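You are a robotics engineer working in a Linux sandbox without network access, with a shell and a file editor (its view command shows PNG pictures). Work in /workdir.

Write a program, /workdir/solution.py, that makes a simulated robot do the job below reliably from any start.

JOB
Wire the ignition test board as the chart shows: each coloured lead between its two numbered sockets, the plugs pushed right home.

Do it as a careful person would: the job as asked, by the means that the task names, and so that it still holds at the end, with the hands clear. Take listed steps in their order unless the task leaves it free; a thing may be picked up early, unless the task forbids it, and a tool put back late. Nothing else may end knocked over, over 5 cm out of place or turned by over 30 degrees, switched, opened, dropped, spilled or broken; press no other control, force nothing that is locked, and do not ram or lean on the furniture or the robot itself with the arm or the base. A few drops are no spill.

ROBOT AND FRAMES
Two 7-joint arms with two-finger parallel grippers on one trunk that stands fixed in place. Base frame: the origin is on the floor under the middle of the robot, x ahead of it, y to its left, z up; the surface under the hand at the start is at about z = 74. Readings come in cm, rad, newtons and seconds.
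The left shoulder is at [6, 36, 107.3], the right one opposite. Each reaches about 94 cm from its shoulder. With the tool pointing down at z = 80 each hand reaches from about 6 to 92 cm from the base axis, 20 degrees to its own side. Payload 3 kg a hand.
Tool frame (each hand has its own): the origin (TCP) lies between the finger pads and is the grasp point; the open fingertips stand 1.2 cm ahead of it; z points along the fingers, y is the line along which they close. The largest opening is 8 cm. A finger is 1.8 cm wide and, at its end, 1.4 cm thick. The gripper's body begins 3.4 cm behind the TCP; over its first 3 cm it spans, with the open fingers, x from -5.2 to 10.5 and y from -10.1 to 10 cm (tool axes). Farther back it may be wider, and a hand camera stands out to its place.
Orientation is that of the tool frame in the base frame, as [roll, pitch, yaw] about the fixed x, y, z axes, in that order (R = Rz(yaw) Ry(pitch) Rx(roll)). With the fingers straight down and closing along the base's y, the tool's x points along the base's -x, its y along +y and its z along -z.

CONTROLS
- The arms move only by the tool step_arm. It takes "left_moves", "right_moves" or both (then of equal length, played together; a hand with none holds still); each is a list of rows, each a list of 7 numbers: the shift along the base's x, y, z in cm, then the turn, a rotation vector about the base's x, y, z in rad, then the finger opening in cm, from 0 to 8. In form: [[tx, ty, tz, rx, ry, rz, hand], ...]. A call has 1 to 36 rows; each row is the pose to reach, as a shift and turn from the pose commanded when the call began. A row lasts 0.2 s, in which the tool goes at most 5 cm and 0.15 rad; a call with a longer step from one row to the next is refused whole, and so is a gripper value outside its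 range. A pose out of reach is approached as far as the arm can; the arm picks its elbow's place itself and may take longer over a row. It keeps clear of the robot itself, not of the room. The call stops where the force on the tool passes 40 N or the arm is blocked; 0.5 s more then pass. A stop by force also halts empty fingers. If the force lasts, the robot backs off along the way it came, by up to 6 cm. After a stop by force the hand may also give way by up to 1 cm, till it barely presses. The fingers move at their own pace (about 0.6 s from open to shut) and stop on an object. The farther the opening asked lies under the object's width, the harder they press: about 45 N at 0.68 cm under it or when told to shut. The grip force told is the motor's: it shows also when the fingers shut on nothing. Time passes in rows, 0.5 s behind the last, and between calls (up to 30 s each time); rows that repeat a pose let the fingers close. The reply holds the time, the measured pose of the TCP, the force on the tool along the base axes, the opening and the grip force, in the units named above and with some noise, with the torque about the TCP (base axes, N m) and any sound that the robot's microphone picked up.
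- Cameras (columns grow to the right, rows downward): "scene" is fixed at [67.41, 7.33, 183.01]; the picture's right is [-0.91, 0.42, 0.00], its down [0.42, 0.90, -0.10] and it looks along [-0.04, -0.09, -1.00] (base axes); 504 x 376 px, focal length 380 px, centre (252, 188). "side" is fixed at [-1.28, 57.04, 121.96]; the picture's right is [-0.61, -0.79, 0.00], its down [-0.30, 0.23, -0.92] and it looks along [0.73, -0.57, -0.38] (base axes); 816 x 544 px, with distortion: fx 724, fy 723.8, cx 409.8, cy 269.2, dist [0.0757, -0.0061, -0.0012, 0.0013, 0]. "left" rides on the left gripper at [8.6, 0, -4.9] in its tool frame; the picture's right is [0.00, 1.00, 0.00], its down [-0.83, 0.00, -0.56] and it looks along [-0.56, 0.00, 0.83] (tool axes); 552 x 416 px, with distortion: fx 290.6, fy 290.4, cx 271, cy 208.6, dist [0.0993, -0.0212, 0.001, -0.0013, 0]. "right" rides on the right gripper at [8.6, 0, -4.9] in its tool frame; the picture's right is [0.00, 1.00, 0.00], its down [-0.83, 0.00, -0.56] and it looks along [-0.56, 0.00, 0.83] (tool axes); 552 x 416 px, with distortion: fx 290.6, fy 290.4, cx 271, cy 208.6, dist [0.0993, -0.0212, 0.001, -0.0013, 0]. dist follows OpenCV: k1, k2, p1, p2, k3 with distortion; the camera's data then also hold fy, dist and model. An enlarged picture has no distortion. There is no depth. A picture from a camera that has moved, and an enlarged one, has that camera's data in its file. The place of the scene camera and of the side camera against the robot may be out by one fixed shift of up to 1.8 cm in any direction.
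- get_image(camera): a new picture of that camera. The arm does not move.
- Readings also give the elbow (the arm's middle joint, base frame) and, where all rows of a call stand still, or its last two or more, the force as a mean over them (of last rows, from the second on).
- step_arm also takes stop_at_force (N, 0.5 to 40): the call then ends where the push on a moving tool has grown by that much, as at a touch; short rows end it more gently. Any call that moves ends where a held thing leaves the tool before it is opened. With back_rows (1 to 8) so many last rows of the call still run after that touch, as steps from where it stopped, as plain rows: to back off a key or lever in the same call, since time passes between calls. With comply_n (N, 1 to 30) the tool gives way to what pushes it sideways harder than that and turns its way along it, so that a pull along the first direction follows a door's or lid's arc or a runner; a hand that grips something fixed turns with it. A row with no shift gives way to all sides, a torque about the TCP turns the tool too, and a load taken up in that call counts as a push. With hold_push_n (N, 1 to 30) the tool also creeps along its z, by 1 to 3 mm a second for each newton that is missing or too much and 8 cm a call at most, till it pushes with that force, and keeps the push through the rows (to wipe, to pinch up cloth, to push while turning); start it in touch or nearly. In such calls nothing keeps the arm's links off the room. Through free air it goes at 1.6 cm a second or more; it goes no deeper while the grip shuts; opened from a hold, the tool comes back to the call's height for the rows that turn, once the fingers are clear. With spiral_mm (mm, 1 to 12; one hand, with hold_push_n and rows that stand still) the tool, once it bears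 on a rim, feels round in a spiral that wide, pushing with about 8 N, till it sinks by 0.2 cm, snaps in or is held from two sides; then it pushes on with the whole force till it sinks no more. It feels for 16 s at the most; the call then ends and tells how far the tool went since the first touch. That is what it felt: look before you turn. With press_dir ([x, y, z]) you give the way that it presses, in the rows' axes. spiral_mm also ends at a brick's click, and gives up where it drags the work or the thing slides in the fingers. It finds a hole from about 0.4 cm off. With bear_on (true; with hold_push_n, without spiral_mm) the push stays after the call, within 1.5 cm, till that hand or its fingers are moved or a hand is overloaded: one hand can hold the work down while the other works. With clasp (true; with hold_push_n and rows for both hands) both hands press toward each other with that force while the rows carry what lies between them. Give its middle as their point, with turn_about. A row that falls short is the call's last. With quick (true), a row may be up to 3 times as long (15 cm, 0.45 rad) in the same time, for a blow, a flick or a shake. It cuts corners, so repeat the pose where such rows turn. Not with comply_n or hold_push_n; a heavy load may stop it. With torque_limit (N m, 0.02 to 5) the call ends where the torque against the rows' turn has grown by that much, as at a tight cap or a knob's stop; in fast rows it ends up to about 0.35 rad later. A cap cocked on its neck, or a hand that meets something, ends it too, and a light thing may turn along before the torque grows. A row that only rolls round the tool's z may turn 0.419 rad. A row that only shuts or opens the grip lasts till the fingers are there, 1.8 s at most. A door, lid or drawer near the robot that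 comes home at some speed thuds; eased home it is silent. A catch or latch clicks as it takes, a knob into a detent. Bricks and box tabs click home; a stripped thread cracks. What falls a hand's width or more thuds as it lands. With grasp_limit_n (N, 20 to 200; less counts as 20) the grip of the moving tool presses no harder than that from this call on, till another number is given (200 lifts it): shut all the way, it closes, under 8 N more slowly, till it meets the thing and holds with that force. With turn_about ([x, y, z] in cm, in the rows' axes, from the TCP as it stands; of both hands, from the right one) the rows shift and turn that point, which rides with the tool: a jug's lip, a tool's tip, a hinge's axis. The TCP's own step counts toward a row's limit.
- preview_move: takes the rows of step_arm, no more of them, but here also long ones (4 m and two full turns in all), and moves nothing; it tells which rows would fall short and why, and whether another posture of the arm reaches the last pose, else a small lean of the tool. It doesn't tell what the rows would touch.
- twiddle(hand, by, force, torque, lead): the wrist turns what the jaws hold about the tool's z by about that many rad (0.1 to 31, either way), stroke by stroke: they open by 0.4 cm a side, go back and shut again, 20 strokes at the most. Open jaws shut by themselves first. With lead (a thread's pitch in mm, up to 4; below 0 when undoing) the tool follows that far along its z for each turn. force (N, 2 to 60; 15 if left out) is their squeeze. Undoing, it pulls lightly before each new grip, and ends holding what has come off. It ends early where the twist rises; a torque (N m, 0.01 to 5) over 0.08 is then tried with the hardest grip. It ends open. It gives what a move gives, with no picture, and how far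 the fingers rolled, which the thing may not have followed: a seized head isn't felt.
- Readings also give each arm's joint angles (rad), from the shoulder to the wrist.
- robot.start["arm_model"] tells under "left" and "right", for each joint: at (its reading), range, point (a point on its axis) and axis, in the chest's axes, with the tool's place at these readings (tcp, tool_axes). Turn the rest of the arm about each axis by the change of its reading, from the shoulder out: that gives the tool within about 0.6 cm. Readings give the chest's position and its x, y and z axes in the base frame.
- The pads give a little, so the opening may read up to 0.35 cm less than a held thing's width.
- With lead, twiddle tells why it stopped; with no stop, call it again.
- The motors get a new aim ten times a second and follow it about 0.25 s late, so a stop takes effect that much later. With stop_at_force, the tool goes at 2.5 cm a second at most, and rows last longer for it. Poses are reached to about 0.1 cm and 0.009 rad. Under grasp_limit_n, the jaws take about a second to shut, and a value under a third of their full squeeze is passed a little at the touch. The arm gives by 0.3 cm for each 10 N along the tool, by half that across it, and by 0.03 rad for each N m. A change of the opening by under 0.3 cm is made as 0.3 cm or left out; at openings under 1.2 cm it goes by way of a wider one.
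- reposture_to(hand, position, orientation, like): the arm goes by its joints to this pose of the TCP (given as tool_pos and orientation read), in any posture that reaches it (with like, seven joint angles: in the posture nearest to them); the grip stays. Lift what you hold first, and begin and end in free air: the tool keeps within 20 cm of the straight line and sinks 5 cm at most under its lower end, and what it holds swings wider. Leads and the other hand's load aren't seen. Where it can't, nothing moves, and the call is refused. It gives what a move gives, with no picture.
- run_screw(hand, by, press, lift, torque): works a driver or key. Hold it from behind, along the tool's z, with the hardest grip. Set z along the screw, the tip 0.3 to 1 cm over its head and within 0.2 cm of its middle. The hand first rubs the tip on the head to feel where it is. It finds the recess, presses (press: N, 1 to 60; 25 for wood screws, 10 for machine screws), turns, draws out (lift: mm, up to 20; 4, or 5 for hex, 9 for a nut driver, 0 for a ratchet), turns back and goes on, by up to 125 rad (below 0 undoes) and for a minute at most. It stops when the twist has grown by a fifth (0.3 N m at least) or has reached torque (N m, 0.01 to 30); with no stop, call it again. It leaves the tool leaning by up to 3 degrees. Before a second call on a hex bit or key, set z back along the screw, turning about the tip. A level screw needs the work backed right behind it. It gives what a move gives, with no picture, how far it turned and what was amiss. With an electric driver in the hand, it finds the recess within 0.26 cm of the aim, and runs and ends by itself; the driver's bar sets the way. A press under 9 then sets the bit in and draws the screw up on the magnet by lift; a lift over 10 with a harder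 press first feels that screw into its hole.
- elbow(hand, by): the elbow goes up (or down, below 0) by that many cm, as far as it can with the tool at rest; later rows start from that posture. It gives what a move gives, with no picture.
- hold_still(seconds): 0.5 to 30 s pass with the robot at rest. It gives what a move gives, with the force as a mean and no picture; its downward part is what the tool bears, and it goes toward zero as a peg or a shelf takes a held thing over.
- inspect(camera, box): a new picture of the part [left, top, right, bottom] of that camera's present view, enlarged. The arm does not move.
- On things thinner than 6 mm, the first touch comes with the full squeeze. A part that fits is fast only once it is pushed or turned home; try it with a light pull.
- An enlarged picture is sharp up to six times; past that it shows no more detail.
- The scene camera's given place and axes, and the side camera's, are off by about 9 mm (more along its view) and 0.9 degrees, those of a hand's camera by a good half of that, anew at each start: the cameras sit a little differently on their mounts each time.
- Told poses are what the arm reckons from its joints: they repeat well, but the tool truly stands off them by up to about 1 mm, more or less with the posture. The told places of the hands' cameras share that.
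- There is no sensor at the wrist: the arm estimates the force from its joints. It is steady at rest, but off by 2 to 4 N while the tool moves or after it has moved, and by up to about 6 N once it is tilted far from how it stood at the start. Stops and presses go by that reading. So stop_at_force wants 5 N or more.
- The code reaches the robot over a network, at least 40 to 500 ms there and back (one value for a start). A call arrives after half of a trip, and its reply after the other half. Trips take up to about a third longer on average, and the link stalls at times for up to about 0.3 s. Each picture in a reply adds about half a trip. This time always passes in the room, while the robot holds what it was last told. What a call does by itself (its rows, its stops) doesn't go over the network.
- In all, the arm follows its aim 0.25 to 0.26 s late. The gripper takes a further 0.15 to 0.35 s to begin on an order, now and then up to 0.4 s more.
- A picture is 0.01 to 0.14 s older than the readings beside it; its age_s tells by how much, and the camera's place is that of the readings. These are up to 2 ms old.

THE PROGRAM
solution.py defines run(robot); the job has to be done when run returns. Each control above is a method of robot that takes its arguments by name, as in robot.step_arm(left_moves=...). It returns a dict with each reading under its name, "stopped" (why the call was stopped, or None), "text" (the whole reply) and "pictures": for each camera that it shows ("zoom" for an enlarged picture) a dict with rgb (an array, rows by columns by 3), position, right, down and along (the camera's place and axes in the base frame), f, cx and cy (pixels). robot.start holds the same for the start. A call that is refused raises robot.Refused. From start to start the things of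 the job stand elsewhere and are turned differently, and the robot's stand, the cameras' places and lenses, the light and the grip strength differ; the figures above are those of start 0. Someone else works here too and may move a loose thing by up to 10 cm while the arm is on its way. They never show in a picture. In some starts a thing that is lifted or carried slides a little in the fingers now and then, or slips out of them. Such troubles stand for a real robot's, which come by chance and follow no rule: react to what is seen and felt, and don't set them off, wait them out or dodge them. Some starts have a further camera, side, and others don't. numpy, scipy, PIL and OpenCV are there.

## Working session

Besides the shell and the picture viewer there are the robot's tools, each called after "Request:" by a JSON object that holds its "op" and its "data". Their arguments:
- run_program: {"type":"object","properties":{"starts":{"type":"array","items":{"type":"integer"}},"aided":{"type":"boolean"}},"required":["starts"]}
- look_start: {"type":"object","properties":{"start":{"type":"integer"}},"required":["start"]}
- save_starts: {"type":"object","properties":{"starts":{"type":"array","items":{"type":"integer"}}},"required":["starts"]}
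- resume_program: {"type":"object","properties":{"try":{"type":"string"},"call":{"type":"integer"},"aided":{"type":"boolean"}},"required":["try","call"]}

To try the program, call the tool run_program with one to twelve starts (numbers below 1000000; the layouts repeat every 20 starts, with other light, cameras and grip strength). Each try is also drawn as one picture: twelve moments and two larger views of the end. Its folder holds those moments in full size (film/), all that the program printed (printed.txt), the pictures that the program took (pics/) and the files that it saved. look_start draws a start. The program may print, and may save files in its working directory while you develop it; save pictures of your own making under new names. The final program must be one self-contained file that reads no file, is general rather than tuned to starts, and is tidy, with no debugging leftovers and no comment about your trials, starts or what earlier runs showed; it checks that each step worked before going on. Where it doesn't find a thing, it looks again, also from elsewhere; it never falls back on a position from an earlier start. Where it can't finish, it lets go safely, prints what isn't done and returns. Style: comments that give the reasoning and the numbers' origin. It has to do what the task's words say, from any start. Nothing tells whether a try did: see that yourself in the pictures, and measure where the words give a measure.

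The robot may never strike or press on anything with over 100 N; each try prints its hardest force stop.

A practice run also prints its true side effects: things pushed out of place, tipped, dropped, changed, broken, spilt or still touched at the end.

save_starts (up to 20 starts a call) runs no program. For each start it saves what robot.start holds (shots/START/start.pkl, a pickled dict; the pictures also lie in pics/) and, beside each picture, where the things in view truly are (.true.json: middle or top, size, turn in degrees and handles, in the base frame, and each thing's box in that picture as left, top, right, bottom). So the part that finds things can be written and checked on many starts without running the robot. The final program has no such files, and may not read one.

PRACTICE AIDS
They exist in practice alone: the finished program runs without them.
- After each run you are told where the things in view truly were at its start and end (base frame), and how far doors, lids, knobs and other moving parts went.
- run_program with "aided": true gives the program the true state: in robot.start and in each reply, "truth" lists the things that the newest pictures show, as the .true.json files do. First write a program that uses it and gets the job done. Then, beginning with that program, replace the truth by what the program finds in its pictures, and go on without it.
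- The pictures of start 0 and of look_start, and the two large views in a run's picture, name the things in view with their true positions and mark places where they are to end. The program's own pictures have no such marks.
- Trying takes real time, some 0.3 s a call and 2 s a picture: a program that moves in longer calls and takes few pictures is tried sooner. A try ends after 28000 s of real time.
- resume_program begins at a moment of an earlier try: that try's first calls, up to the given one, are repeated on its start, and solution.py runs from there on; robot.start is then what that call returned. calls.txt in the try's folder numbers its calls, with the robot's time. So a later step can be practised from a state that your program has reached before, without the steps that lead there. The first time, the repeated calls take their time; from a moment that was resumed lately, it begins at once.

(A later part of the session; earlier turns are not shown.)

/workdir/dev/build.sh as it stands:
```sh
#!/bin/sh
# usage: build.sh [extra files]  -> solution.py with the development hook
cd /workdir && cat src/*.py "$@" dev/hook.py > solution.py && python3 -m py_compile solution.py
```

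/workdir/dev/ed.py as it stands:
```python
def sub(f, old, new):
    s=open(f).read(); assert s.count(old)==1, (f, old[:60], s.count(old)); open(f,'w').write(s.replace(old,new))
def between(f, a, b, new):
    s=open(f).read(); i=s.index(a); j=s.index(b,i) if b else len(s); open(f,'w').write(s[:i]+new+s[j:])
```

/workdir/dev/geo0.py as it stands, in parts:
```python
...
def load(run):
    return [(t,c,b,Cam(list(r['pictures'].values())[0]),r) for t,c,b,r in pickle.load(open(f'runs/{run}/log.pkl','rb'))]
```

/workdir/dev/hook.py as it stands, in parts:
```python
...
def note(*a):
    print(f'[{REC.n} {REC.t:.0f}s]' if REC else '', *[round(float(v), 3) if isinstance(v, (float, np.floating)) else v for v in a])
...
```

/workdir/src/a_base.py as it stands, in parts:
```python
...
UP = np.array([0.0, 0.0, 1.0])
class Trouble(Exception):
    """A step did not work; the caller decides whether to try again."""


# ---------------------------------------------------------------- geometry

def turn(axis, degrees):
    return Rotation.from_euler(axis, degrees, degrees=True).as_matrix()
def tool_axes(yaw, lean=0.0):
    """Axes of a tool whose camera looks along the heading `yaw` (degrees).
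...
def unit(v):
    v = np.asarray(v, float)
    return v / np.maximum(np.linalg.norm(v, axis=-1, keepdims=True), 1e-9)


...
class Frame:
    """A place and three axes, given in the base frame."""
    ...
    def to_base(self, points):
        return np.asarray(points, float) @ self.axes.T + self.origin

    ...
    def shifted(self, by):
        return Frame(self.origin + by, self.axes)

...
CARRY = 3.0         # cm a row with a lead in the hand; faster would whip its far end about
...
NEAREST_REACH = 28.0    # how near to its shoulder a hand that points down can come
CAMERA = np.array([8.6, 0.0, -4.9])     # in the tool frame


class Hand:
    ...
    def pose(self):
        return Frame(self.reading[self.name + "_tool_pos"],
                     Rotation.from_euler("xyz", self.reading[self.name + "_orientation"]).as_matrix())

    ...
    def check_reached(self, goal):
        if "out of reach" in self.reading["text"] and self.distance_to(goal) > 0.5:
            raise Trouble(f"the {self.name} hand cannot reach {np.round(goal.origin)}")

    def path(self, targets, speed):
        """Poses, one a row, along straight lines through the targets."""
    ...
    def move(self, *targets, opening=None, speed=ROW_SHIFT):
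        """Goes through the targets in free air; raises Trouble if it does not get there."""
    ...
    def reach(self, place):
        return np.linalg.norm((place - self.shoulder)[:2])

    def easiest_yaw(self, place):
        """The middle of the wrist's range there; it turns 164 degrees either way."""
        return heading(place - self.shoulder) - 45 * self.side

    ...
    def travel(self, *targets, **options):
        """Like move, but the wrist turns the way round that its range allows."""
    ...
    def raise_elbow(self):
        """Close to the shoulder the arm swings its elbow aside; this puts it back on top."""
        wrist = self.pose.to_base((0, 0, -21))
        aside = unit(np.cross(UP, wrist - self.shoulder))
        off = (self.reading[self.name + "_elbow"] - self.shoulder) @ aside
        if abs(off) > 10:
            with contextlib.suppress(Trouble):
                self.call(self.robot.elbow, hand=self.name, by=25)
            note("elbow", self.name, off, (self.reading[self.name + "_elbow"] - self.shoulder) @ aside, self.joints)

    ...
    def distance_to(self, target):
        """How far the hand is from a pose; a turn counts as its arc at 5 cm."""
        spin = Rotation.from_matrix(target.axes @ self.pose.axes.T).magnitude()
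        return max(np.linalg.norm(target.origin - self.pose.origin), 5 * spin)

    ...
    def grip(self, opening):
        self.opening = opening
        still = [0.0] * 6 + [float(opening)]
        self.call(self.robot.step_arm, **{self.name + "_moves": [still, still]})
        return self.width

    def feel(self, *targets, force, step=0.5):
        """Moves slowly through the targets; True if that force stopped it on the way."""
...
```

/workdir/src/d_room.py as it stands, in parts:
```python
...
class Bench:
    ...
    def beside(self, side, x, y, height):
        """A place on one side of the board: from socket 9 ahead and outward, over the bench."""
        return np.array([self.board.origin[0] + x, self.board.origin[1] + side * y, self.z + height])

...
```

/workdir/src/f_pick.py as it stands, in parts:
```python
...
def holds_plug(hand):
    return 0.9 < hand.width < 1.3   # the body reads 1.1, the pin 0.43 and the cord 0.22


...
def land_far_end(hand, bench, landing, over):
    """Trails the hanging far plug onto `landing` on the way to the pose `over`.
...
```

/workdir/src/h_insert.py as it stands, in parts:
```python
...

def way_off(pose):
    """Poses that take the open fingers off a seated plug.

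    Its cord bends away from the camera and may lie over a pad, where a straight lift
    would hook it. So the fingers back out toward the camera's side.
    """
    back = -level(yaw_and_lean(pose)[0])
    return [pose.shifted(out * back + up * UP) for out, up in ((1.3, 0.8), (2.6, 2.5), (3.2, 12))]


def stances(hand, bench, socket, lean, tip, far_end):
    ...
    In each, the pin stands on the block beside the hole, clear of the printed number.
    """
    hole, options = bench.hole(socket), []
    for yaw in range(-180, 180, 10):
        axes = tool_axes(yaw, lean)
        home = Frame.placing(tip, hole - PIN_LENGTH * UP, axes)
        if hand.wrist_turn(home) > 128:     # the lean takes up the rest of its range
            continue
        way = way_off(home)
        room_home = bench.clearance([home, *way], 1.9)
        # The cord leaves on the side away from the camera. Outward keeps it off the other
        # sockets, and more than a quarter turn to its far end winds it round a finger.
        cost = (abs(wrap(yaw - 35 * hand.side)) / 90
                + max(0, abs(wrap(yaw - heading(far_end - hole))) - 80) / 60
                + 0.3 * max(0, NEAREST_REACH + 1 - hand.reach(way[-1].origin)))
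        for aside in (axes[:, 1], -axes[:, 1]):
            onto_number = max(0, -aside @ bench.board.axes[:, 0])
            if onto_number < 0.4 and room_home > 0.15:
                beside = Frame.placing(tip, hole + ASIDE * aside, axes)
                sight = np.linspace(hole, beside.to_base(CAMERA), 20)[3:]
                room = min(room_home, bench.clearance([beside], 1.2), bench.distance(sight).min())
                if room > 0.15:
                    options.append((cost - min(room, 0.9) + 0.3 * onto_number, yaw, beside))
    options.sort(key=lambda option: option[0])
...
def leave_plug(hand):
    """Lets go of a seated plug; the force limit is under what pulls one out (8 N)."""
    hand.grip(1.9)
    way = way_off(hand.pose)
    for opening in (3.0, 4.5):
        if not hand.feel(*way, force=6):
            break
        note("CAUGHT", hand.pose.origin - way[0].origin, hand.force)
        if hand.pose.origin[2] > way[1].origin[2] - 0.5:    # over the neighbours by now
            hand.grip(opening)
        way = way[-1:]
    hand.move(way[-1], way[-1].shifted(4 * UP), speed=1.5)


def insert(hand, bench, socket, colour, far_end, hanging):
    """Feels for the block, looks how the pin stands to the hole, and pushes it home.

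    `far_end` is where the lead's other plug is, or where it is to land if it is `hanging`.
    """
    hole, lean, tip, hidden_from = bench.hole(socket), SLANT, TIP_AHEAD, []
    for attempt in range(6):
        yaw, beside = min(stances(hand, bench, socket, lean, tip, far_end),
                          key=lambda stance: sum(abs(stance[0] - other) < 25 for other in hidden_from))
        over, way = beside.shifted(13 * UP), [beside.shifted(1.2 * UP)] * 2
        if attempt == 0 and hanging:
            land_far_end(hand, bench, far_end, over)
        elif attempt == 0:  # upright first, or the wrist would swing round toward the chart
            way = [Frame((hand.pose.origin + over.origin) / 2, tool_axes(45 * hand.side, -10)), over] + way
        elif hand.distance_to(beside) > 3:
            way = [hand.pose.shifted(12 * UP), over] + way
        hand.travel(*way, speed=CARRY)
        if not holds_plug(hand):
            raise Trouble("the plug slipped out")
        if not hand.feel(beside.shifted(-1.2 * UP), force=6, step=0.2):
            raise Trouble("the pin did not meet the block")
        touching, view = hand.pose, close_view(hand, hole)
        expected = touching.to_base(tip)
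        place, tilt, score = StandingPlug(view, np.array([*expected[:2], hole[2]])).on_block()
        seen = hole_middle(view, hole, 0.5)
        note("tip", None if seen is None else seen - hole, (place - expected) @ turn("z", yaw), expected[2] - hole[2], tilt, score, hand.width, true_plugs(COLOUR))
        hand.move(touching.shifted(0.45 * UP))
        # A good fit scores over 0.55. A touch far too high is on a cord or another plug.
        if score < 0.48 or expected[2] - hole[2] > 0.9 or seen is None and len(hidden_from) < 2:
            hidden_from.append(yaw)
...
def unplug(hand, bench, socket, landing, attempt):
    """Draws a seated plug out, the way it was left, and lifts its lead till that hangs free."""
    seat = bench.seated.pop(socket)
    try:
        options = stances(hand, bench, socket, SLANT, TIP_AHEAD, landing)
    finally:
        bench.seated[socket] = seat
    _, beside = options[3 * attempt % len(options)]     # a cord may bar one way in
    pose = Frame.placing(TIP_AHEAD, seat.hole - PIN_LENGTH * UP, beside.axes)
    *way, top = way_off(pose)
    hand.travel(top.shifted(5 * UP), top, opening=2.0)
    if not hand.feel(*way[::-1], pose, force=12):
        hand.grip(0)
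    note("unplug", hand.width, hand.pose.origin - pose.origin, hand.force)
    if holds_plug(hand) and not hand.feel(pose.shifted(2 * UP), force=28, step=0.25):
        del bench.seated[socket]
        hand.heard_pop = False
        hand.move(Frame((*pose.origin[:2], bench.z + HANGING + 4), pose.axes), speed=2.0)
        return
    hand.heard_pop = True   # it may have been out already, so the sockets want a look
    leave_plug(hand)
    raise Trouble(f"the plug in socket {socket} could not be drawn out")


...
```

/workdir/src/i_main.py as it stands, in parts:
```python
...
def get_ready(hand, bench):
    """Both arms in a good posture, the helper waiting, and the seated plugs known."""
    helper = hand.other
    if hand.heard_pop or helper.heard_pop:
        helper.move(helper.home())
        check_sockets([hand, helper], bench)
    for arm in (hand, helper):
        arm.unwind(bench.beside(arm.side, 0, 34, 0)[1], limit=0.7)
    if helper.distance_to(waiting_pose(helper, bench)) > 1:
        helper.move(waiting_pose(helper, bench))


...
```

```bash
cd /workdir && cat src/b_survey.py src/c_chart.py; cat dev/ed.py dev/sl.py dev/odd.py dev/mock.py
```

```text
# ---------------------------------------------------------------- the board

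# The board's make, measured in pictures. Its frame has the origin in the mouth of
# socket 9, x toward the chart and y to the left.
SOCKETS = {1: (8, 16.2), 2: (8, 12.8), 3: (8, 9.4), 4: (9.8, -1.7), 5: (8, -13.2),
           6: (0, 14.5), 7: (0, 11.1), 8: (0, 3.4), 9: (0, 0), 10: (0, -3.4),
           11: (0, -6.8), 12: (0, -13.2)}
HOLES = np.array([(*xy, 0.0) for xy in SOCKETS.values()])
SOCKET_HEIGHT = 4.0                         # above the bench
PLATE = ((-3.0, -18.4), (17.8, 18.8))       # low and high corner
BLOCK = ((-2.7, -1.7), (1.3, 1.7))          # the cream block round each hole


def rough_board(view, bench_z):
    """The board's frame to about a centimetre, from the pattern of cream blocks."""
    step = 0.4
    xs, ys = np.arange(15, 90, step), np.arange(-55, 55, step)
    plan = view.sample(view.grey(), grid(xs, ys, bench_z + SOCKET_HEIGHT))
    plan = np.nan_to_num(plan, nan=np.nanmedian(plan))
    reach = np.arange(-24, 24, step)
    middle = np.array([4.0, 0.0, 0.0])
    best = (0.0, None)
    for yaw in range(-45, 46, 3):
        local = (grid(reach, reach) @ turn("z", yaw) + middle)[..., :2]
        plate = np.all((local > PLATE[0]) & (local < (12, PLATE[1][1])), axis=-1)
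        beside = local[..., None, :] - HOLES[:, :2]
        cream = np.all((beside > BLOCK[0]) & (beside < BLOCK[1]), axis=-1).any(axis=-1)
        pattern = ((cream - cream[plate].mean()) * plate).astype(np.float32)
        # Normalised by the picture's spread over the plate alone.
        total, mean, square = (cv2.filter2D(image, -1, kernel) for image, kernel in (
            (plan, pattern), (plan, plate / plate.sum()), (plan * plan, plate / plate.sum())))
        match = total / np.sqrt(np.maximum(square - mean * mean, 100)
                                * plate.sum() * np.sum(pattern ** 2))
        i, j = np.unravel_index(match.argmax(), match.shape)
        if match[i, j] > best[0]:
            best = (match[i, j], Frame.placing(middle, (xs[i], ys[j], bench_z + SOCKET_HEIGHT),
                                               turn("z", yaw)))
    note("rough", best[0])
    return best[1] if best[0] > 0.45 else None


def spot_contrast(plan, step, radius):
    """How much darker a full disc is than the whole ring round it, from 0 to 1.

    Strokes of print are too thin to fill the disc, or they cross the ring.
    """
    plan = np.nan_to_num(plan, nan=0.0)
    inside = cv2.dilate(plan, disc(0.45 * radius / step))
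    ring = cv2.erode(plan, disc(2.0 * radius / step, 1.6 * radius / step))
    return np.maximum(ring - inside, 0) / np.maximum(ring, 30)


def hole_middle(view, guess, search):
    """Middle of the socket hole near `guess`, in that level plane, or None."""
    step = 0.025
    reach = np.arange(-search - 0.7, search + 0.7, step)
    points = guess + grid(reach, reach)
    plan = view.sample(view.grey(), points)
    contrast = spot_contrast(cv2.GaussianBlur(plan, (0, 0), 1), step, 0.33)
    away = np.linalg.norm(points - guess, axis=-1)
    contrast[away > search] = 0
    if contrast.max() < 0.15:
        return None
    middle = points[contrast > 0.7 * contrast.max()].mean(axis=0)
    for _ in range(3):
        away = np.linalg.norm(points - middle, axis=-1)
        cream = np.nanmedian(plan[(away > 0.5) & (away < 0.65)])
        inside = np.nanmedian(plan[away < 0.2])
        # Saturating early keeps glints on the metal rim from pulling the middle aside.
        dark = np.nan_to_num(np.clip(2 * (cream - plan) / (cream - inside) - 0.4, 0, 1))
        dark *= away < 0.5
        if not dark.any():
            return None
        middle = np.average(points.reshape(-1, 3), axis=0, weights=dark.ravel())
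    return middle


def see_holes(view, board):
    """(socket index, pixel) of the holes in a picture, the board being known roughly."""
    step, search = 0.06, 2.5
    xs, ys = np.arange(-4, 14, step), np.arange(-18, 21, step)
    plan = view.sample(view.grey(), board.to_base(grid(xs, ys)))
    contrast = cv2.dilate(spot_contrast(plan, step, 0.33), disc(0.4 / step))
    # One shift has to explain all the holes, so that none is taken for its neighbour.
    n = int(search / step)
    cells = np.round((HOLES[:, :2] - (xs[0], ys[0])) / step).astype(int)
    votes = sum(contrast[i - n:i + n + 1, j - n:j + n + 1] for i, j in cells)
    votes = cv2.GaussianBlur(votes, (0, 0), 0.2 / step)
    shift = (np.array(np.unravel_index(votes.argmax(), votes.shape)) - n) * step
    middles = [hole_middle(view, board.to_base(hole + (*shift, 0)), 0.7) for hole in HOLES]
    return [(index, view.project(middle)) for index, middle in enumerate(middles)
            if middle is not None]


def adjust(board, sightings, hands):
    """Fits the board's frame and both camera mounts to all sightings of the holes."""
    def unpack(x):
        for hand, error in zip(hands, x[4:].reshape(-1, 6)):
            hand.mount_error = error.copy()
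        return Frame(x[:3], turn("z", x[3]))

    def misses(x):
        holes = unpack(x).to_base(HOLES)
        parts = []
        for view, seen in sightings:
            view.correct(view.hand.mount_error)
            indices, pixels = zip(*seen)
            parts.append((view.project(holes[list(indices)]) - pixels).ravel())
        # The task gives the mounts' error as about 0.5 cm and 0.5 degrees.
        prior = x[4:] / np.tile([0.5] * 3 + [0.009] * 3, len(hands))
        return np.concatenate(parts + [0.3 * prior])

    first = np.concatenate([board.origin, [heading(board.axes[:, 0])]]
                           + [hand.mount_error for hand in hands])
    fit = least_squares(misses, first, loss="soft_l1", f_scale=0.5, x_scale="jac")
    return unpack(fit.x), np.sqrt(np.mean(np.minimum(fit.fun ** 2, 4)))


# Tool place over the board (x, y toward the hand's own side, z), yaw and lean of the
# pictures that calibrate a camera. Only wide turns about two axes tell the mount's
# offset from the board's place.
CALIBRATION_POSES = [((4, 0, 20), 0, -28), ((3, 7, 13), 0, 10), ((5, -3, 14), 55, 0),
                     ((5, 4, 16), -60, -10), ((6, 12, 14), -105, 0)]


def survey_board(hands):
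    """Finds the board, and calibrates both hand cameras on its holes."""
    bench_z = 74.0  # as the task states; the fit below refines it
    board = None
    for y, lean in ((0, -10), (15, -20), (-15, -20), (0, 5)):
        hands[0].move(Frame((36, y, 108), tool_axes(0, lean)), opening=8)
        board = rough_board(hands[0].look(), bench_z)
        if board is not None:
            break
    if board is None:
        raise Trouble("the board is not to be seen")

    views = []
    for nudge in (0, 3):
        for hand in hands:
            for (x, y, z), yaw, lean in CALIBRATION_POSES:
                pose = Frame(board.to_base((x, (y + nudge) * hand.side, z + nudge)),
                             tool_axes(yaw * hand.side, lean))
                hand.move(pose, pose)
                views.append(hand.look())
            hand.move(hand.home())
        # A mount that is far out hides some holes at first; each fit brings more in.
        for _ in range(3):
            for view in views:
                view.correct(view.hand.mount_error)
            sightings = [(view, see_holes(view, board)) for view in views]
            sightings = [(view, seen) for view, seen in sightings if len(seen) >= 3]
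            if sightings:
                board, error = adjust(board, sightings, hands)
        counts = [sum(len(seen) for view, seen in sightings if view.hand is hand)
                  for hand in hands]
        note("board", board.origin, heading(board.axes[:, 0]), counts, error, [hand.mount_error for hand in hands])
        if min(counts) >= 30 and error < 0.8:  # pixels; the arm's own error makes up to 0.5
            for hand in hands:
                cream = np.vstack([view.sample(view.rgb, board.to_base(HOLES + (0.8, 0.8, 0)))
                                   for view in views if view.hand is hand])
                # The darker ones, since a camera may be at its limit on the brightest.
                hand.cream = np.nanpercentile(cream, 25, axis=0)
            return board
    raise Trouble("the board's sockets could not be made out")

# ---------------------------------------------------------------- the chart

# The chart's frame has the origin in the middle of its foot, x up the sheet and y to
# the left. Its diagram is a plan of the board with a dot for each socket. The sizes
# are measured in pictures.
CHART_SIZE = (30.0, 42.0)
CHART_LEAN = 18
WALL_BEHIND_CHART = 11.2    # the chart stands against the wall
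DOTS = HOLES * (0.915, 1, 0) + (13.8, -0.37, 0)
AROUND = level(np.arange(0, 360, 45))


def chart_frame(x, y, yaw, bench_z):
    return Frame((x, y, bench_z), turn("z", yaw) @ turn("y", CHART_LEAN - 90))


def dot_contrast(view, grey, places, axes):
    """How much darker than the paper round them dots at these places are, from 0 to 1."""
    inside, ring = (view.sample(grey, places[..., None, :] + radius * AROUND[1::2] @ axes.T)
                    for radius in (0.27, 0.85))  # slantwise, where no line leaves a dot
    return np.nan_to_num(np.clip(1 - inside.mean(axis=-1) / ring.min(axis=-1), 0, 1))


def find_chart(view, board):
    """The chart's frame, from the pattern of its dots, or None."""
    grey = cv2.GaussianBlur(view.grey(), (0, 0), 1)
    bench_z = board.origin[2] - SOCKET_HEIGHT

    def score(trials):
        values = np.zeros(len(trials))
        for yaw in np.unique(trials[:, 2]):
            these = trials[:, 2] == yaw
            chart = chart_frame(0, 0, yaw, bench_z)
            places = chart.to_base(DOTS) + (trials[these] * (1, 1, 0))[:, None]
            values[these] = dot_contrast(view, grey, places, chart.axes).mean(axis=1)
        return values

    behind = board.to_base((22, 0, 0))  # the search covers 7 cm round this, and 10 degrees
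    best, value = climb(score, (*behind[:2], 0), (0.35, 0.35, 0.5), 3, reach=20)
    note("chart", best - (*behind[:2], 0), value)
    return chart_frame(*best, bench_z) if value > 0.35 else None


def line_colours(view, chart, dot_place):
    """How well each lead colour fits the line that leaves a dot of the diagram."""
    reach = np.arange(-1.2, 1.2, 0.04)
    patch = dot_place + grid(reach, reach)
    plan = np.nan_to_num(view.sample(view.grey(), chart.to_base(patch)), nan=255)
    round_dark = cv2.filter2D(plan, -1, disc(0.48 / 0.04).astype(np.float32))
    middle = patch.reshape(-1, 3)[round_dark.argmin()]
    paper = np.median(view.sample(view.rgb, chart.to_base(middle + 0.85 * AROUND[1::2])), axis=0)
    # Cuts across the four ways out, on both sides of the outline of the dot's box.
    # A dot's radius is 0.5 cm, and a line is 0.3 cm wide inside its casing.
    ways, across = AROUND[::2, None], np.roll(AROUND[::2], 1, axis=0)[:, None]
    cuts = np.stack([view.sample(view.rgb, chart.to_base(
        middle + ways * np.array([[0.65], [1.0]]) + across * offset))
        for offset in np.arange(-7, 8) * 0.05]) / paper
    hues, light = hue_maps(cuts)
    core = light[6:9].mean(axis=0)
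    casing = np.maximum(light[:6].min(axis=0), light[9:].min(axis=0))
    fits = {colour: hues[colour][6:9].mean(axis=0) for colour in HUES}
    plain = 1 - np.max(list(fits.values()), axis=0)
    fits["white"] = plain * ramp(core - casing, 0.05, 0.25) * ramp(core, -0.6, -0.3)
    fits["black"] = plain * ramp(-core, 0.4, 0.8)
    return np.nan_to_num([fits[colour].min(axis=1).max() for colour in COLOURS])


def read_chart(hands, board):
    """The chart's frame, and the two sockets of each colour."""
    for hand, x, z, lean in ((hands[0], 3, 22, 42), (hands[1], 2, 22, 42), (hands[1], 5, 20, 45)):
        pose = Frame(board.to_base((x, 0, z)), tool_axes(0, lean))
        hand.move(pose, pose)
        chart = find_chart(hand.look(), board)
        fits = np.zeros((len(DOTS), len(COLOURS)))
        if chart is not None:
            for half in (DOTS[:, 1] > 1, DOTS[:, 1] <= 1):
                view = hand.zoom(chart.to_base((DOTS[half].min(0) + DOTS[half].max(0)) / 2), 17)
                fits[half] = [line_colours(view, chart, place) for place in DOTS[half]]
        hand.move(hand.home())
        # Each colour has two ends and each socket takes one.
        dots, ends = linear_sum_assignment(np.repeat(fits, 2, axis=1), maximize=True)
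        note("fits", fits[dots, ends // 2].round(2), np.sort(fits, axis=1)[:, -2].round(2))
        if fits[dots, ends // 2].min() > 0.4:
            numbers = np.array(list(SOCKETS))
            return chart, {colour: [int(number) for number in numbers[ends // 2 == k]]
                           for k, colour in enumerate(COLOURS)}
    raise Trouble("the chart could not be read")
def sub(f, old, new):
    s=open(f).read(); assert s.count(old)==1, (f, old[:60], s.count(old)); open(f,'w').write(s.replace(old,new))
def between(f, a, b, new):
    s=open(f).read(); i=s.index(a); j=s.index(b,i) if b else len(s); open(f,'w').write(s[:i]+new+s[j:])
"""short log: sl.py run start [from_call to_call] [tags to drop]"""
import sys,re
run,st=sys.argv[1:3]; a=int(sys.argv[3]) if len(sys.argv)>3 else 0; b=int(sys.argv[4]) if len(sys.argv)>4 else 1e9
keep=sys.argv[5:] 
n=0
for l in open(f'/workdir/runs/{run}_start{st}/my.txt'):
    m=re.match(r'\[(\d+) (\d+)s\] (\S+)',l)
    if m: n=int(m[1])
    if not a<=n<=b: continue
    if m and keep and m[3] not in keep: continue
    l=l.replace('array','').replace('np.float64','').replace(', dtype=float32','')
    l=re.sub(r'(-?\d+\.\d\d)\d+',r'\1',l); l=re.sub(r'\s+',' ',l).replace(' ,',',').replace('[ ','[').replace(', ',',').replace('([','[').replace('])',']')
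    print(l[:230])
"""odd.py run [starts]: hard stops, leans, sounds, reach notes"""
import sys,re; sys.path.insert(0,'dev')
from replay import *
for d in sorted(glob.glob(f'runs/{sys.argv[1]}_start*'),key=lambda s:int(s.split('start')[1])):
    if sys.argv[2:] and d.split('start')[1] not in sys.argv[2:]: continue
    out=[]
    for n,c,kw,r in records(d[5:]):
        h='left' if 'left_moves' in kw else 'right' if 'right_moves' in kw else kw.get('hand'); p=np.round(r[h+'_tool_pos']).astype(int) if h and h+'_tool_pos' in r else ''
        for l in r.get('text','').split('\n'):
            if 'leant' in l or 'passed its limit' in l or 'blocked' in l or 'held thing' in l or ('heard' in l and l!='heard: snap') or ('reach' in l and c!='elbow'): out.append(f'  {n} {c[:5]} {p} {l[:120]}')
    print(d[5:]); print('\n'.join(out[:12]))
import sys; sys.path.insert(0,'dev')
from replay import *
from kin import *
from scipy.spatial import cKDTree
import traceback
class Mock:
    class Refused(Exception): pass
    def __init__(s,m):
        s.m=m; s.arms={h:Arm(h) for h in('left','right')}; s.q={h:a.at.copy() for h,a in s.arms.items()}; s.w={'left':8.,'right':8.}; s.t=0; s.bench=None; s.log={}
        s.pose={h:a.fk(s.q[h])[:2] for h,a in s.arms.items()}; s.start=s.reply(); s.start['pictures']={h:s.pic(h) for h in s.arms}; s.start['arm_model']=S['arm_model']; s.shut=lambda h:1.1; s.contact=lambda *a:None
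    def pic(s,h):
        p,R=s.pose[h]; return dict(rgb=np.zeros((416,552,3),np.uint8)+100,position=p+R@[8.6,0,-4.9],right=R@[0,1,0],down=R@[-.83,0,-.56],along=R@[-.56,0,.83],f=290,cx=271,cy=208)
    def reply(s,stopped=None,text=''):
        r={'stopped':stopped,'text':text,'t':s.t}
        for h in s.arms:
            p,R=s.pose[h]; r[h+'_tool_pos']=list(p); r[h+'_orientation']=list(Rot.from_matrix(R).as_euler('xyz')); r[h+'_width']=s.w[h]; r[h+'_contact_force']=[0,0,0]; r[h+'_joint angles']=list(s.q[h]); r[h+'_elbow']=np.array([6,36*(1 if h=='left' else -1),139.])
        return r
    def get_image(s,camera): s.t+=.3; return {'pictures':{camera:s.pic(camera)}}
    def inspect(s,camera,box): s.t+=.3; return {'pictures':{'zoom':s.pic(camera)}}
    def reposture_to(s,hand,position,orientation,like):
        s.q[hand],e=s.arms[hand].ik(*s.pose[hand],like,np.array(like)); s.t+=3; return s.reply()
    def elbow(s,hand,by): return s.reply()
    def hold_still(s,seconds): s.t+=seconds; return s.reply()
    def rec(s,k,v,info=''):
        f=[x.name for x in traceback.extract_stack() if '/tmp/sol' in x.filename and x.name not in('move','call','travel','feel','grip','settle')]; k=(k,f[-1] if f else '?')
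        if k not in s.log or v<s.log[k][0]: s.log[k]=(round(float(v),2),info)
    def step_arm(s,**kw):
        h='left' if 'left_moves' in kw else 'right'; rows=kw[h+'_moves']; assert 1<=len(rows)<=36; p0,R0=s.pose[h]; a=s.arms[h]; s.t+=.8; o='left' if h=='right' else 'right'
        for r in rows:
            p=p0+r[:3]; R=Rot.from_rotvec(r[3:6]).as_matrix()@R0; pl,Rl=s.pose[h]; sp=Rot.from_matrix(Rl.T@R).as_rotvec()
            assert np.linalg.norm(p-pl)<5 and (np.linalg.norm(sp)<.15 or (np.linalg.norm(sp[:2])<1e-3 and abs(sp[2])<.419)),(p-pl,sp)
            s.q[h],e=a.ik(p,R,s.q[h],it=12); s.pose[h]=(p,R); s.t+=.2; s.w[h]=r[6] if r[6]>0 else s.shut(h)
            mg=np.minimum(s.q[h]-a.rng[:,0],a.rng[:,1]-s.q[h]); s.rec('joint',mg.min(),f'{h} j{mg.argmin()+1} {p.round(0)}')
            if e>.01: s.rec('ik',-e,f'{h} {p.round(0)}')
            if s.bench:
                m=s.m; s.rec('room',s.bench.clearance([m.Frame(p,R)],round(s.w[h],1)),f'{h} {p.round(1)}')
                if np.linalg.norm(p-s.pose[o][0])<45:
                    A,B=m.hand_shape(round(s.w[h],1)),m.hand_shape(round(s.w[o],1)); pa=m.Frame(p,R).to_base(A[:,:3]); pb=m.Frame(*s.pose[o]).to_base(B[:,:3])
                    s.rec('hands',(np.linalg.norm(pa[:,None]-pb,axis=-1)-A[:,3:]-B[:,3]).min(),f'{h} {p.round(1)}')
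            if 'stop_at_force' in kw and s.contact(h,kw,p,R): return s.reply('force','heard: snap')
        return s.reply()
def setup(m,bx,by,yaw=0):
    r=Mock(m); hands=[m.Hand(r,'left',1),m.Hand(r,'right',-1)]; hands[0].other,hands[1].other=hands[1],hands[0]
    board=m.Frame((bx,by,78),m.turn('z',yaw)); bench=m.Bench(board,m.chart_frame(bx+21.6,by+1,0,74)); 
    for h in hands: h.move(h.pose.shifted((-5,0,0)),h.home())
    r.bench=bench; return r,hands,bench
if __name__=='__main__':
  m=module(); m.note=lambda *a: print(*a) if a[0] in sys.argv[1:] else None; m.COLOUR='red'
  for bx,by in((32,-14),(32,8),(55.5,-5),(51,-14),(41,8)):
    r,hands,bench=setup(m,bx,by)
    W={'red':[1,8],'blue':[2,9],'white':[6,3],'yellow':[5,7],'green':[12,10],'black':[11,4]}
    m.hole_middle=lambda v,h,s:h if s>.45 else None
    class SP:
        def __init__(s,v,n): s.n=n
        def on_block(s): return s.n,0,1
        def depth_in_hole(s): return .95,1
    m.StandingPlug=SP; m.body_colour=lambda v,t:m.COLOUR; m.find_cord=lambda *a:[]
    calls=[0]
    def find_plugs(bench,views,c):
        hand=views[0].hand; k=list(W).index(c)
        if hand is not hands[k//3]: return []
        r.shut=lambda h: 1.1 if h==hand.name else .43
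        j=sum(s in bench.seated for s in W[c]); calls[0]+=1
        if j and c in('blue','green') and calls[0]%5: return []
        class P: pass
        p=P(); p.centre=bench.beside(hand.side,[3,12,20][k%3] if not j else 7,28+9*j,.6); yw=[-90,60][j]*hand.side; p.axis=m.level(yw); p.state=[0,0,yw]; p.matches=[1]; p.match=1
        m.Plug=lambda *a:p
        return [p]
    m.find_plugs=find_plugs
    r.contact=lambda h,kw,pp,R: (pp+R@m.TIP_AHEAD)[2]<{6:78.01,25:77.1}.get(kw['stop_at_force'],0) and kw[h+'_moves'][-1][2]<0
    m.check_sockets=lambda hs,b:[setattr(h,'heard_pop',False) for h in hs]
    m.wire_board(hands,bench,W); print(bx,by,round(r.t))
    for k,v in sorted(r.log.items()):
        if v[0]<{'joint':.1,'room':1.5,'hands':4,'ik':1}[k[0]]: print('  ',k,v)
```

```bash
cd /workdir && python3 - <<'EOF'
import sys; sys.path.insert(0,'dev')
from ed import *
A='src/a_base.py'; H='src/h_insert.py'; I='src/i_main.py'
sub(A,'''    """A step did not work; the caller decides whether to try again."""
''','''    """A step did not work; the caller decides whether to try again."""


class OutOfReach(Trouble):
    """The arm fell short of a pose."""
''')
sub(A,'''CAMERA = np.array([8.6, 0.0, -4.9])     # in the tool frame
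''','''NEAREST_WRIST = 30.0    # the same for the wrist; the elbow has to swing aside for 3 cm more
CAMERA = np.array([8.6, 0.0, -4.9])     # in the tool frame
WRIST = np.array([0.0, 0.0, -21.0])
''')
sub(A,'''            raise Trouble(f"the {self.name} hand cannot reach''','''            raise OutOfReach(f"the {self.name} hand cannot reach''')
sub(A,'''    def easiest_yaw(self, place):''','''    def cramp(self, pose):
        """By how much a pose folds the arm up too tightly."""
        return max(0.0, NEAREST_WRIST - self.reach(pose.to_base(WRIST)))

    def eased(self, pose):
        """A pose in free air, moved away from the shoulder if it is cramped."""
        outward = unit((pose.to_base(WRIST) - self.shoulder) * (1, 1, 0))
        return pose.shifted(self.cramp(pose) * outward)

    def easiest_yaw(self, place):''')
sub(A,'''        wrist = self.pose.to_base((0, 0, -21))
        aside = unit(np.cross(UP, wrist - self.shoulder))
''','''        aside = unit(np.cross(UP, self.pose.to_base(WRIST) - self.shoulder))
''')
sub(H,'''def way_off(pose):''','''def way_off(hand, pose):''')
sub(H,'''    return [pose.shifted(out * back + up * UP) for out, up in ((1.3, 0.8), (2.6, 2.5), (3.2, 12))]
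''','''    *low, top = (pose.shifted(out * back + up * UP) for out, up in ((1.3, 0.8), (2.6, 2.5), (3.2, 12)))
    return [*low, hand.eased(top)]
''')
sub(H,'''        way = way_off(home)
''','''        way = way_off(hand, home)
''')
sub(H,'''                + 0.3 * max(0, NEAREST_REACH + 1 - hand.reach(way[-1].origin)))
''','''                + 0.5 * max(0, hand.cramp(way[1]) - 1))
''')
between(H,'''    hand.grip(1.9)
    way = way_off(hand.pose)''','''

def insert(''','''    hand.grip(1.9)
    *low, top = way_off(hand, hand.pose)
    with contextlib.suppress(OutOfReach):
        if hand.feel(*low, force=8):
            note("CAUGHT", hand.pose.origin - low[0].origin, hand.force)
    for opening in (3.0, 4.5):
        if not hand.feel(top, force=6):
            break
        note("CAUGHT", hand.pose.origin - low[0].origin, hand.force)
        if hand.pose.origin[2] > low[-1].origin[2] - 0.5:   # over the neighbours by now
            hand.grip(opening)
    hand.move(top, top.shifted(4 * UP), speed=1.5)
''')
between(H,'''        over, way = beside.shifted(13 * UP)''','''        touching, view = hand.pose''','''        over, way = hand.eased(beside.shifted(13 * UP)), [beside.shifted(z * UP) for z in (6, 1.2, 1.2)]
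        if attempt == 0 and hanging:
            land_far_end(hand, bench, far_end, over)
        elif attempt == 0:  # upright first, or the wrist would swing round toward the chart
            hand.travel(Frame((hand.pose.origin + over.origin) / 2, tool_axes(45 * hand.side, -10)),
                        over, speed=CARRY)
        elif hand.distance_to(beside) > 3:
            way = [hand.pose.shifted(5 * UP), hand.eased(hand.pose.shifted(12 * UP)), over] + way
        else:
            way = way[1:]
        try:
            hand.travel(*way, speed=CARRY)
            if not holds_plug(hand):
                raise Trouble("the plug slipped out")
            if not hand.feel(beside.shifted(-1.2 * UP), force=6, step=0.2):
                raise Trouble("the pin did not meet the block")
        except OutOfReach:
            note("REACH", yaw)
            tried.append(yaw)
            continue
''')
s=open(H).read().replace('hidden_from','tried'); open(H,'w').write(s)
sub(H,'''    *way, top = way_off(pose)''','''    *way, top = way_off(hand, pose)''')
sub(I,'limit=0.7','limit=1.0')
EOF
sed -n '/^def insert/,/^def unplug/p' src/h_insert.py; python3 - <<'EOF'
import json,glob
for s in (16,18,19):
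    for f in glob.glob(f'/workdir/shots/{s}/pics/*scene.true.json'):
        d=json.load(open(f))
        d=d if isinstance(d,list) else d.get('things',d)
        print(s,[(t['name'],t.get('centre') or t.get('top')) for t in d if 'socket 9' in t['name'] or 'board' in t['name']])
EOF
```

```text
def insert(hand, bench, socket, colour, far_end, hanging):
    """Feels for the block, looks how the pin stands to the hole, and pushes it home.

    `far_end` is where the lead's other plug is, or where it is to land if it is `hanging`.
    """
    hole, lean, tip, tried = bench.hole(socket), SLANT, TIP_AHEAD, []
    for attempt in range(6):
        yaw, beside = min(stances(hand, bench, socket, lean, tip, far_end),
                          key=lambda stance: sum(abs(stance[0] - other) < 25 for other in tried))
        over, way = hand.eased(beside.shifted(13 * UP)), [beside.shifted(z * UP) for z in (6, 1.2, 1.2)]
        if attempt == 0 and hanging:
            land_far_end(hand, bench, far_end, over)
        elif attempt == 0:  # upright first, or the wrist would swing round toward the chart
            hand.travel(Frame((hand.pose.origin + over.origin) / 2, tool_axes(45 * hand.side, -10)),
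                        over, speed=CARRY)
        elif hand.distance_to(beside) > 3:
            way = [hand.pose.shifted(5 * UP), hand.eased(hand.pose.shifted(12 * UP)), over] + way
        else:
            way = way[1:]
        try:
            hand.travel(*way, speed=CARRY)
            if not holds_plug(hand):
                raise Trouble("the plug slipped out")
            if not hand.feel(beside.shifted(-1.2 * UP), force=6, step=0.2):
                raise Trouble("the pin did not meet the block")
        except OutOfReach:
            note("REACH", yaw)
            tried.append(yaw)
            continue
        touching, view = hand.pose, close_view(hand, hole)
        expected = touching.to_base(tip)
        place, tilt, score = StandingPlug(view, np.array([*expected[:2], hole[2]])).on_block()
        seen = hole_middle(view, hole, 0.5)
        note("tip", None if seen is None else seen - hole, (place - expected) @ turn("z", yaw), expected[2] - hole[2], tilt, score, hand.width, true_plugs(COLOUR))
        hand.move(touching.shifted(0.45 * UP))
        # A good fit scores over 0.55. A touch far too high is on a cord or another plug.
        if score < 0.48 or expected[2] - hole[2] > 0.9 or seen is None and len(tried) < 2:
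            tried.append(yaw)
            continue
        # Another cord may cross in front of the plug, so a wrong colour has to show twice.
        if body_colour(view, place) != colour:
            if tried:
                raise Trouble(f"the plug in the hand is not {colour}")
            tried.append(yaw)
            continue
        tip = touching.to_local(place)
        if abs(tilt) > 3:   # more would jam the pin half way
            lean += tilt
            if not -15 < lean < 25:
                raise Trouble("the plug has turned too far in the fingers")
            continue
        seen = hole if seen is None else seen
        mouth = Frame(touching.origin + seen - place, beside.axes)
        hand.move(mouth.shifted(0.4 * UP), mouth.shifted(0.4 * UP))
        hand.settle(mouth.shifted(0.4 * UP))
        if push_home(hand, seen, mouth):
            bench.seated[socket] = Seat(hand, colour, seen)
            leave_plug(hand)
            return
        hand.move(mouth.shifted(0.6 * UP), speed=0.5)
    raise Trouble(f"the pin did not go into socket {socket}")


def unplug(hand, bench, socket, landing, attempt):
16 []
18 []
19 []
```

```bash
cd /workdir && ls shots | tr '\n' ' '; grep -h "board" runs/010_start218/my.txt runs/010_start219/my.txt | cut -c1-120; ls shots/16 shots/16/pics 2>/dev/null; python3 - <<'EOF'
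import json,glob
for f in glob.glob('/workdir/shots/16/pics/*scene*true.json'):
    print(open(f).read()[:900])
EOF
sh dev/build.sh && (timeout 560 python3 dev/mock.py 2>&1 | tail -40)
```

```text
0 1 10 11 12 13 14 15 16 17 18 19 2 3 4 5 6 7 8 9 [26 53s] board [44.903 -8.97  77.992] -1.327 0.303 [array([ 0.44 ,  0.225, -0.285, -0.002, -0.   ,  0.001]), array([-0.1
[26 50s] board [ 37.439 -13.753  77.962] -2.096 0.342 [array([ 0.176,  0.076,  0.058, -0.009, -0.013, -0.006]), array([-
shots/16:
pics
start.pkl

shots/16/pics:
000_left.json
000_left.png
000_left.true.json
000_right.json
000_right.png
000_right.true.json
000_scene.json
000_scene.png
000_scene.true.json
000_side.json
000_side.png
000_side.true.json
{"time_s": 0.0, "things": [{"name": "red lead", "centre": [44.0, 40.6, 74.3], "corners": [[48.5, 46.6, 74.5], [44.8, 48.0, 74.3], [38.5, 32.6, 74.6], [43.0, 30.9, 74.6]], "top_z": 74.6, "box": [167, 96, 188, 128]}, {"name": "red plug", "centre": [37.8, 30.6, 74.6], "size": [1.2, 1.2, 4.5], "yaw": 161.0, "tilt": 90, "foot_top_z": [73.9, 75.3], "box": [168, 128, 172, 139]}, {"name": "red plug", "centre": [42.5, 28.9, 74.6], "size": [1.2, 1.2, 4.5], "yaw": 167.0, "tilt": 90, "foot_top_z": [73.9, 75.3], "box": [186, 127, 192, 137]}, {"name": "blue lead", "centre": [48.9, 38.6, 74.4], "corners": [[53.5, 30.5, 74.6], [48.3, 46.5, 74.2], [44.6, 45.0, 74.5], [49.8, 28.8, 74.6]], "top_z": 74.6, "box": [174, 98, 223, 125]}, {"name": "blue plug", "centre": [50.3, 26.8, 74.6], "size": [1.2, 1.2, 4.5], "yaw": 15.0, "tilt": 90, "foot_top_z": [73.9, 75.3], "box": [213, 124, 225, 133]}, {"name": "blue p
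   ('ik', 'take_pin') (-0.38, 'left [ 61. -25. 118.]')
   ('ik', 'turn_plug') (-0.24, 'left [ 61. -22. 118.]')
   ('ik', 'withdraw') (-0.35, 'left [ 61. -25. 118.]')
   ('joint', 'take_pin') (0.0, 'left j1 [ 61. -23. 118.]')
   ('joint', 'turn_plug') (0.0, 'left j1 [ 61. -16. 118.]')
   ('joint', 'withdraw') (0.0, 'left j1 [ 61. -25. 118.]')
   ('room', 'close_at') (1.14, 'left [75.5 23.2 75.3]')
   ('room', 'insert') (0.45, 'right [ 63.6 -17.4  80.9]')
   ('room', 'land_far_end') (0.81, 'left [ 65.1  22.2 118. ]')
   ('room', 'leave_plug') (0.3, 'left [63.4 11.2 80. ]')
   ('room', 'push_home') (0.45, 'right [ 63.4 -18.2  80. ]')
   ('room', 'reach_down') (1.48, 'right [ 65.8 -34.   91.8]')
   ('room', 'unplug') (-0.05, 'left [63.5  7.8 80. ]')
51 -14 1100
   ('hands', 'take_pin') (0.67, 'left [ 53.5 -33.3  96. ]')
   ('hands', 'turn_plug') (0.91, 'right [ 53.5 -36.2  96.7]')
   ('hands', 'withdraw') (1.44, 'left [ 53.5 -33.3  96. ]')
   ('joint', 'insert') (0.0, 'right j1 [51. -4. 89.]')
   ('joint', 'leave_plug') (0.0, 'right j1 [51. -3. 80.]')
   ('joint', 'push_home') (0.0, 'right j1 [51. -3. 81.]')
   ('room', 'close_at') (1.14, 'left [71.  14.2 75.3]')
   ('room', 'insert') (0.45, 'right [ 59.1 -26.4  80.9]')
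   ('room', 'land_far_end') (0.81, 'left [ 60.6  13.2 118. ]')
   ('room', 'leave_plug') (0.3, 'left [58.9  2.2 80. ]')
   ('room', 'push_home') (0.45, 'right [ 58.9 -27.2  80. ]')
   ('room', 'reach_down') (1.48, 'right [ 61.3 -43.   91.8]')
   ('room', 'unplug') (-0.05, 'left [59.  -1.2 80. ]')
41 8 1109
   ('hands', 'take_pin') (0.67, 'left [ 50.  -11.4  96. ]')
   ('hands', 'turn_plug') (0.91, 'right [ 50.  -14.2  96.7]')
   ('hands', 'withdraw') (1.44, 'left [ 50.  -11.4  96. ]')
   ('joint', 'leave_plug') (0.09, 'left j7 [41. 22. 80.]')
   ('joint', 'push_home') (0.09, 'left j7 [41. 22. 80.]')
   ('room', 'close_at') (1.14, 'left [61.  36.2 75.3]')
   ('room', 'insert') (0.45, 'right [49.1 -4.4 80.9]')
   ('room', 'land_far_end') (0.81, 'left [ 50.6  35.2 118. ]')
   ('room', 'leave_plug') (0.3, 'left [48.9 24.2 80. ]')
   ('room', 'push_home') (0.45, 'right [48.9 -5.2 80. ]')
   ('room', 'reach_down') (1.48, 'right [ 51.3 -21.   91.8]')
   ('room', 'unplug') (-0.05, 'left [49.  20.8 80. ]')
```

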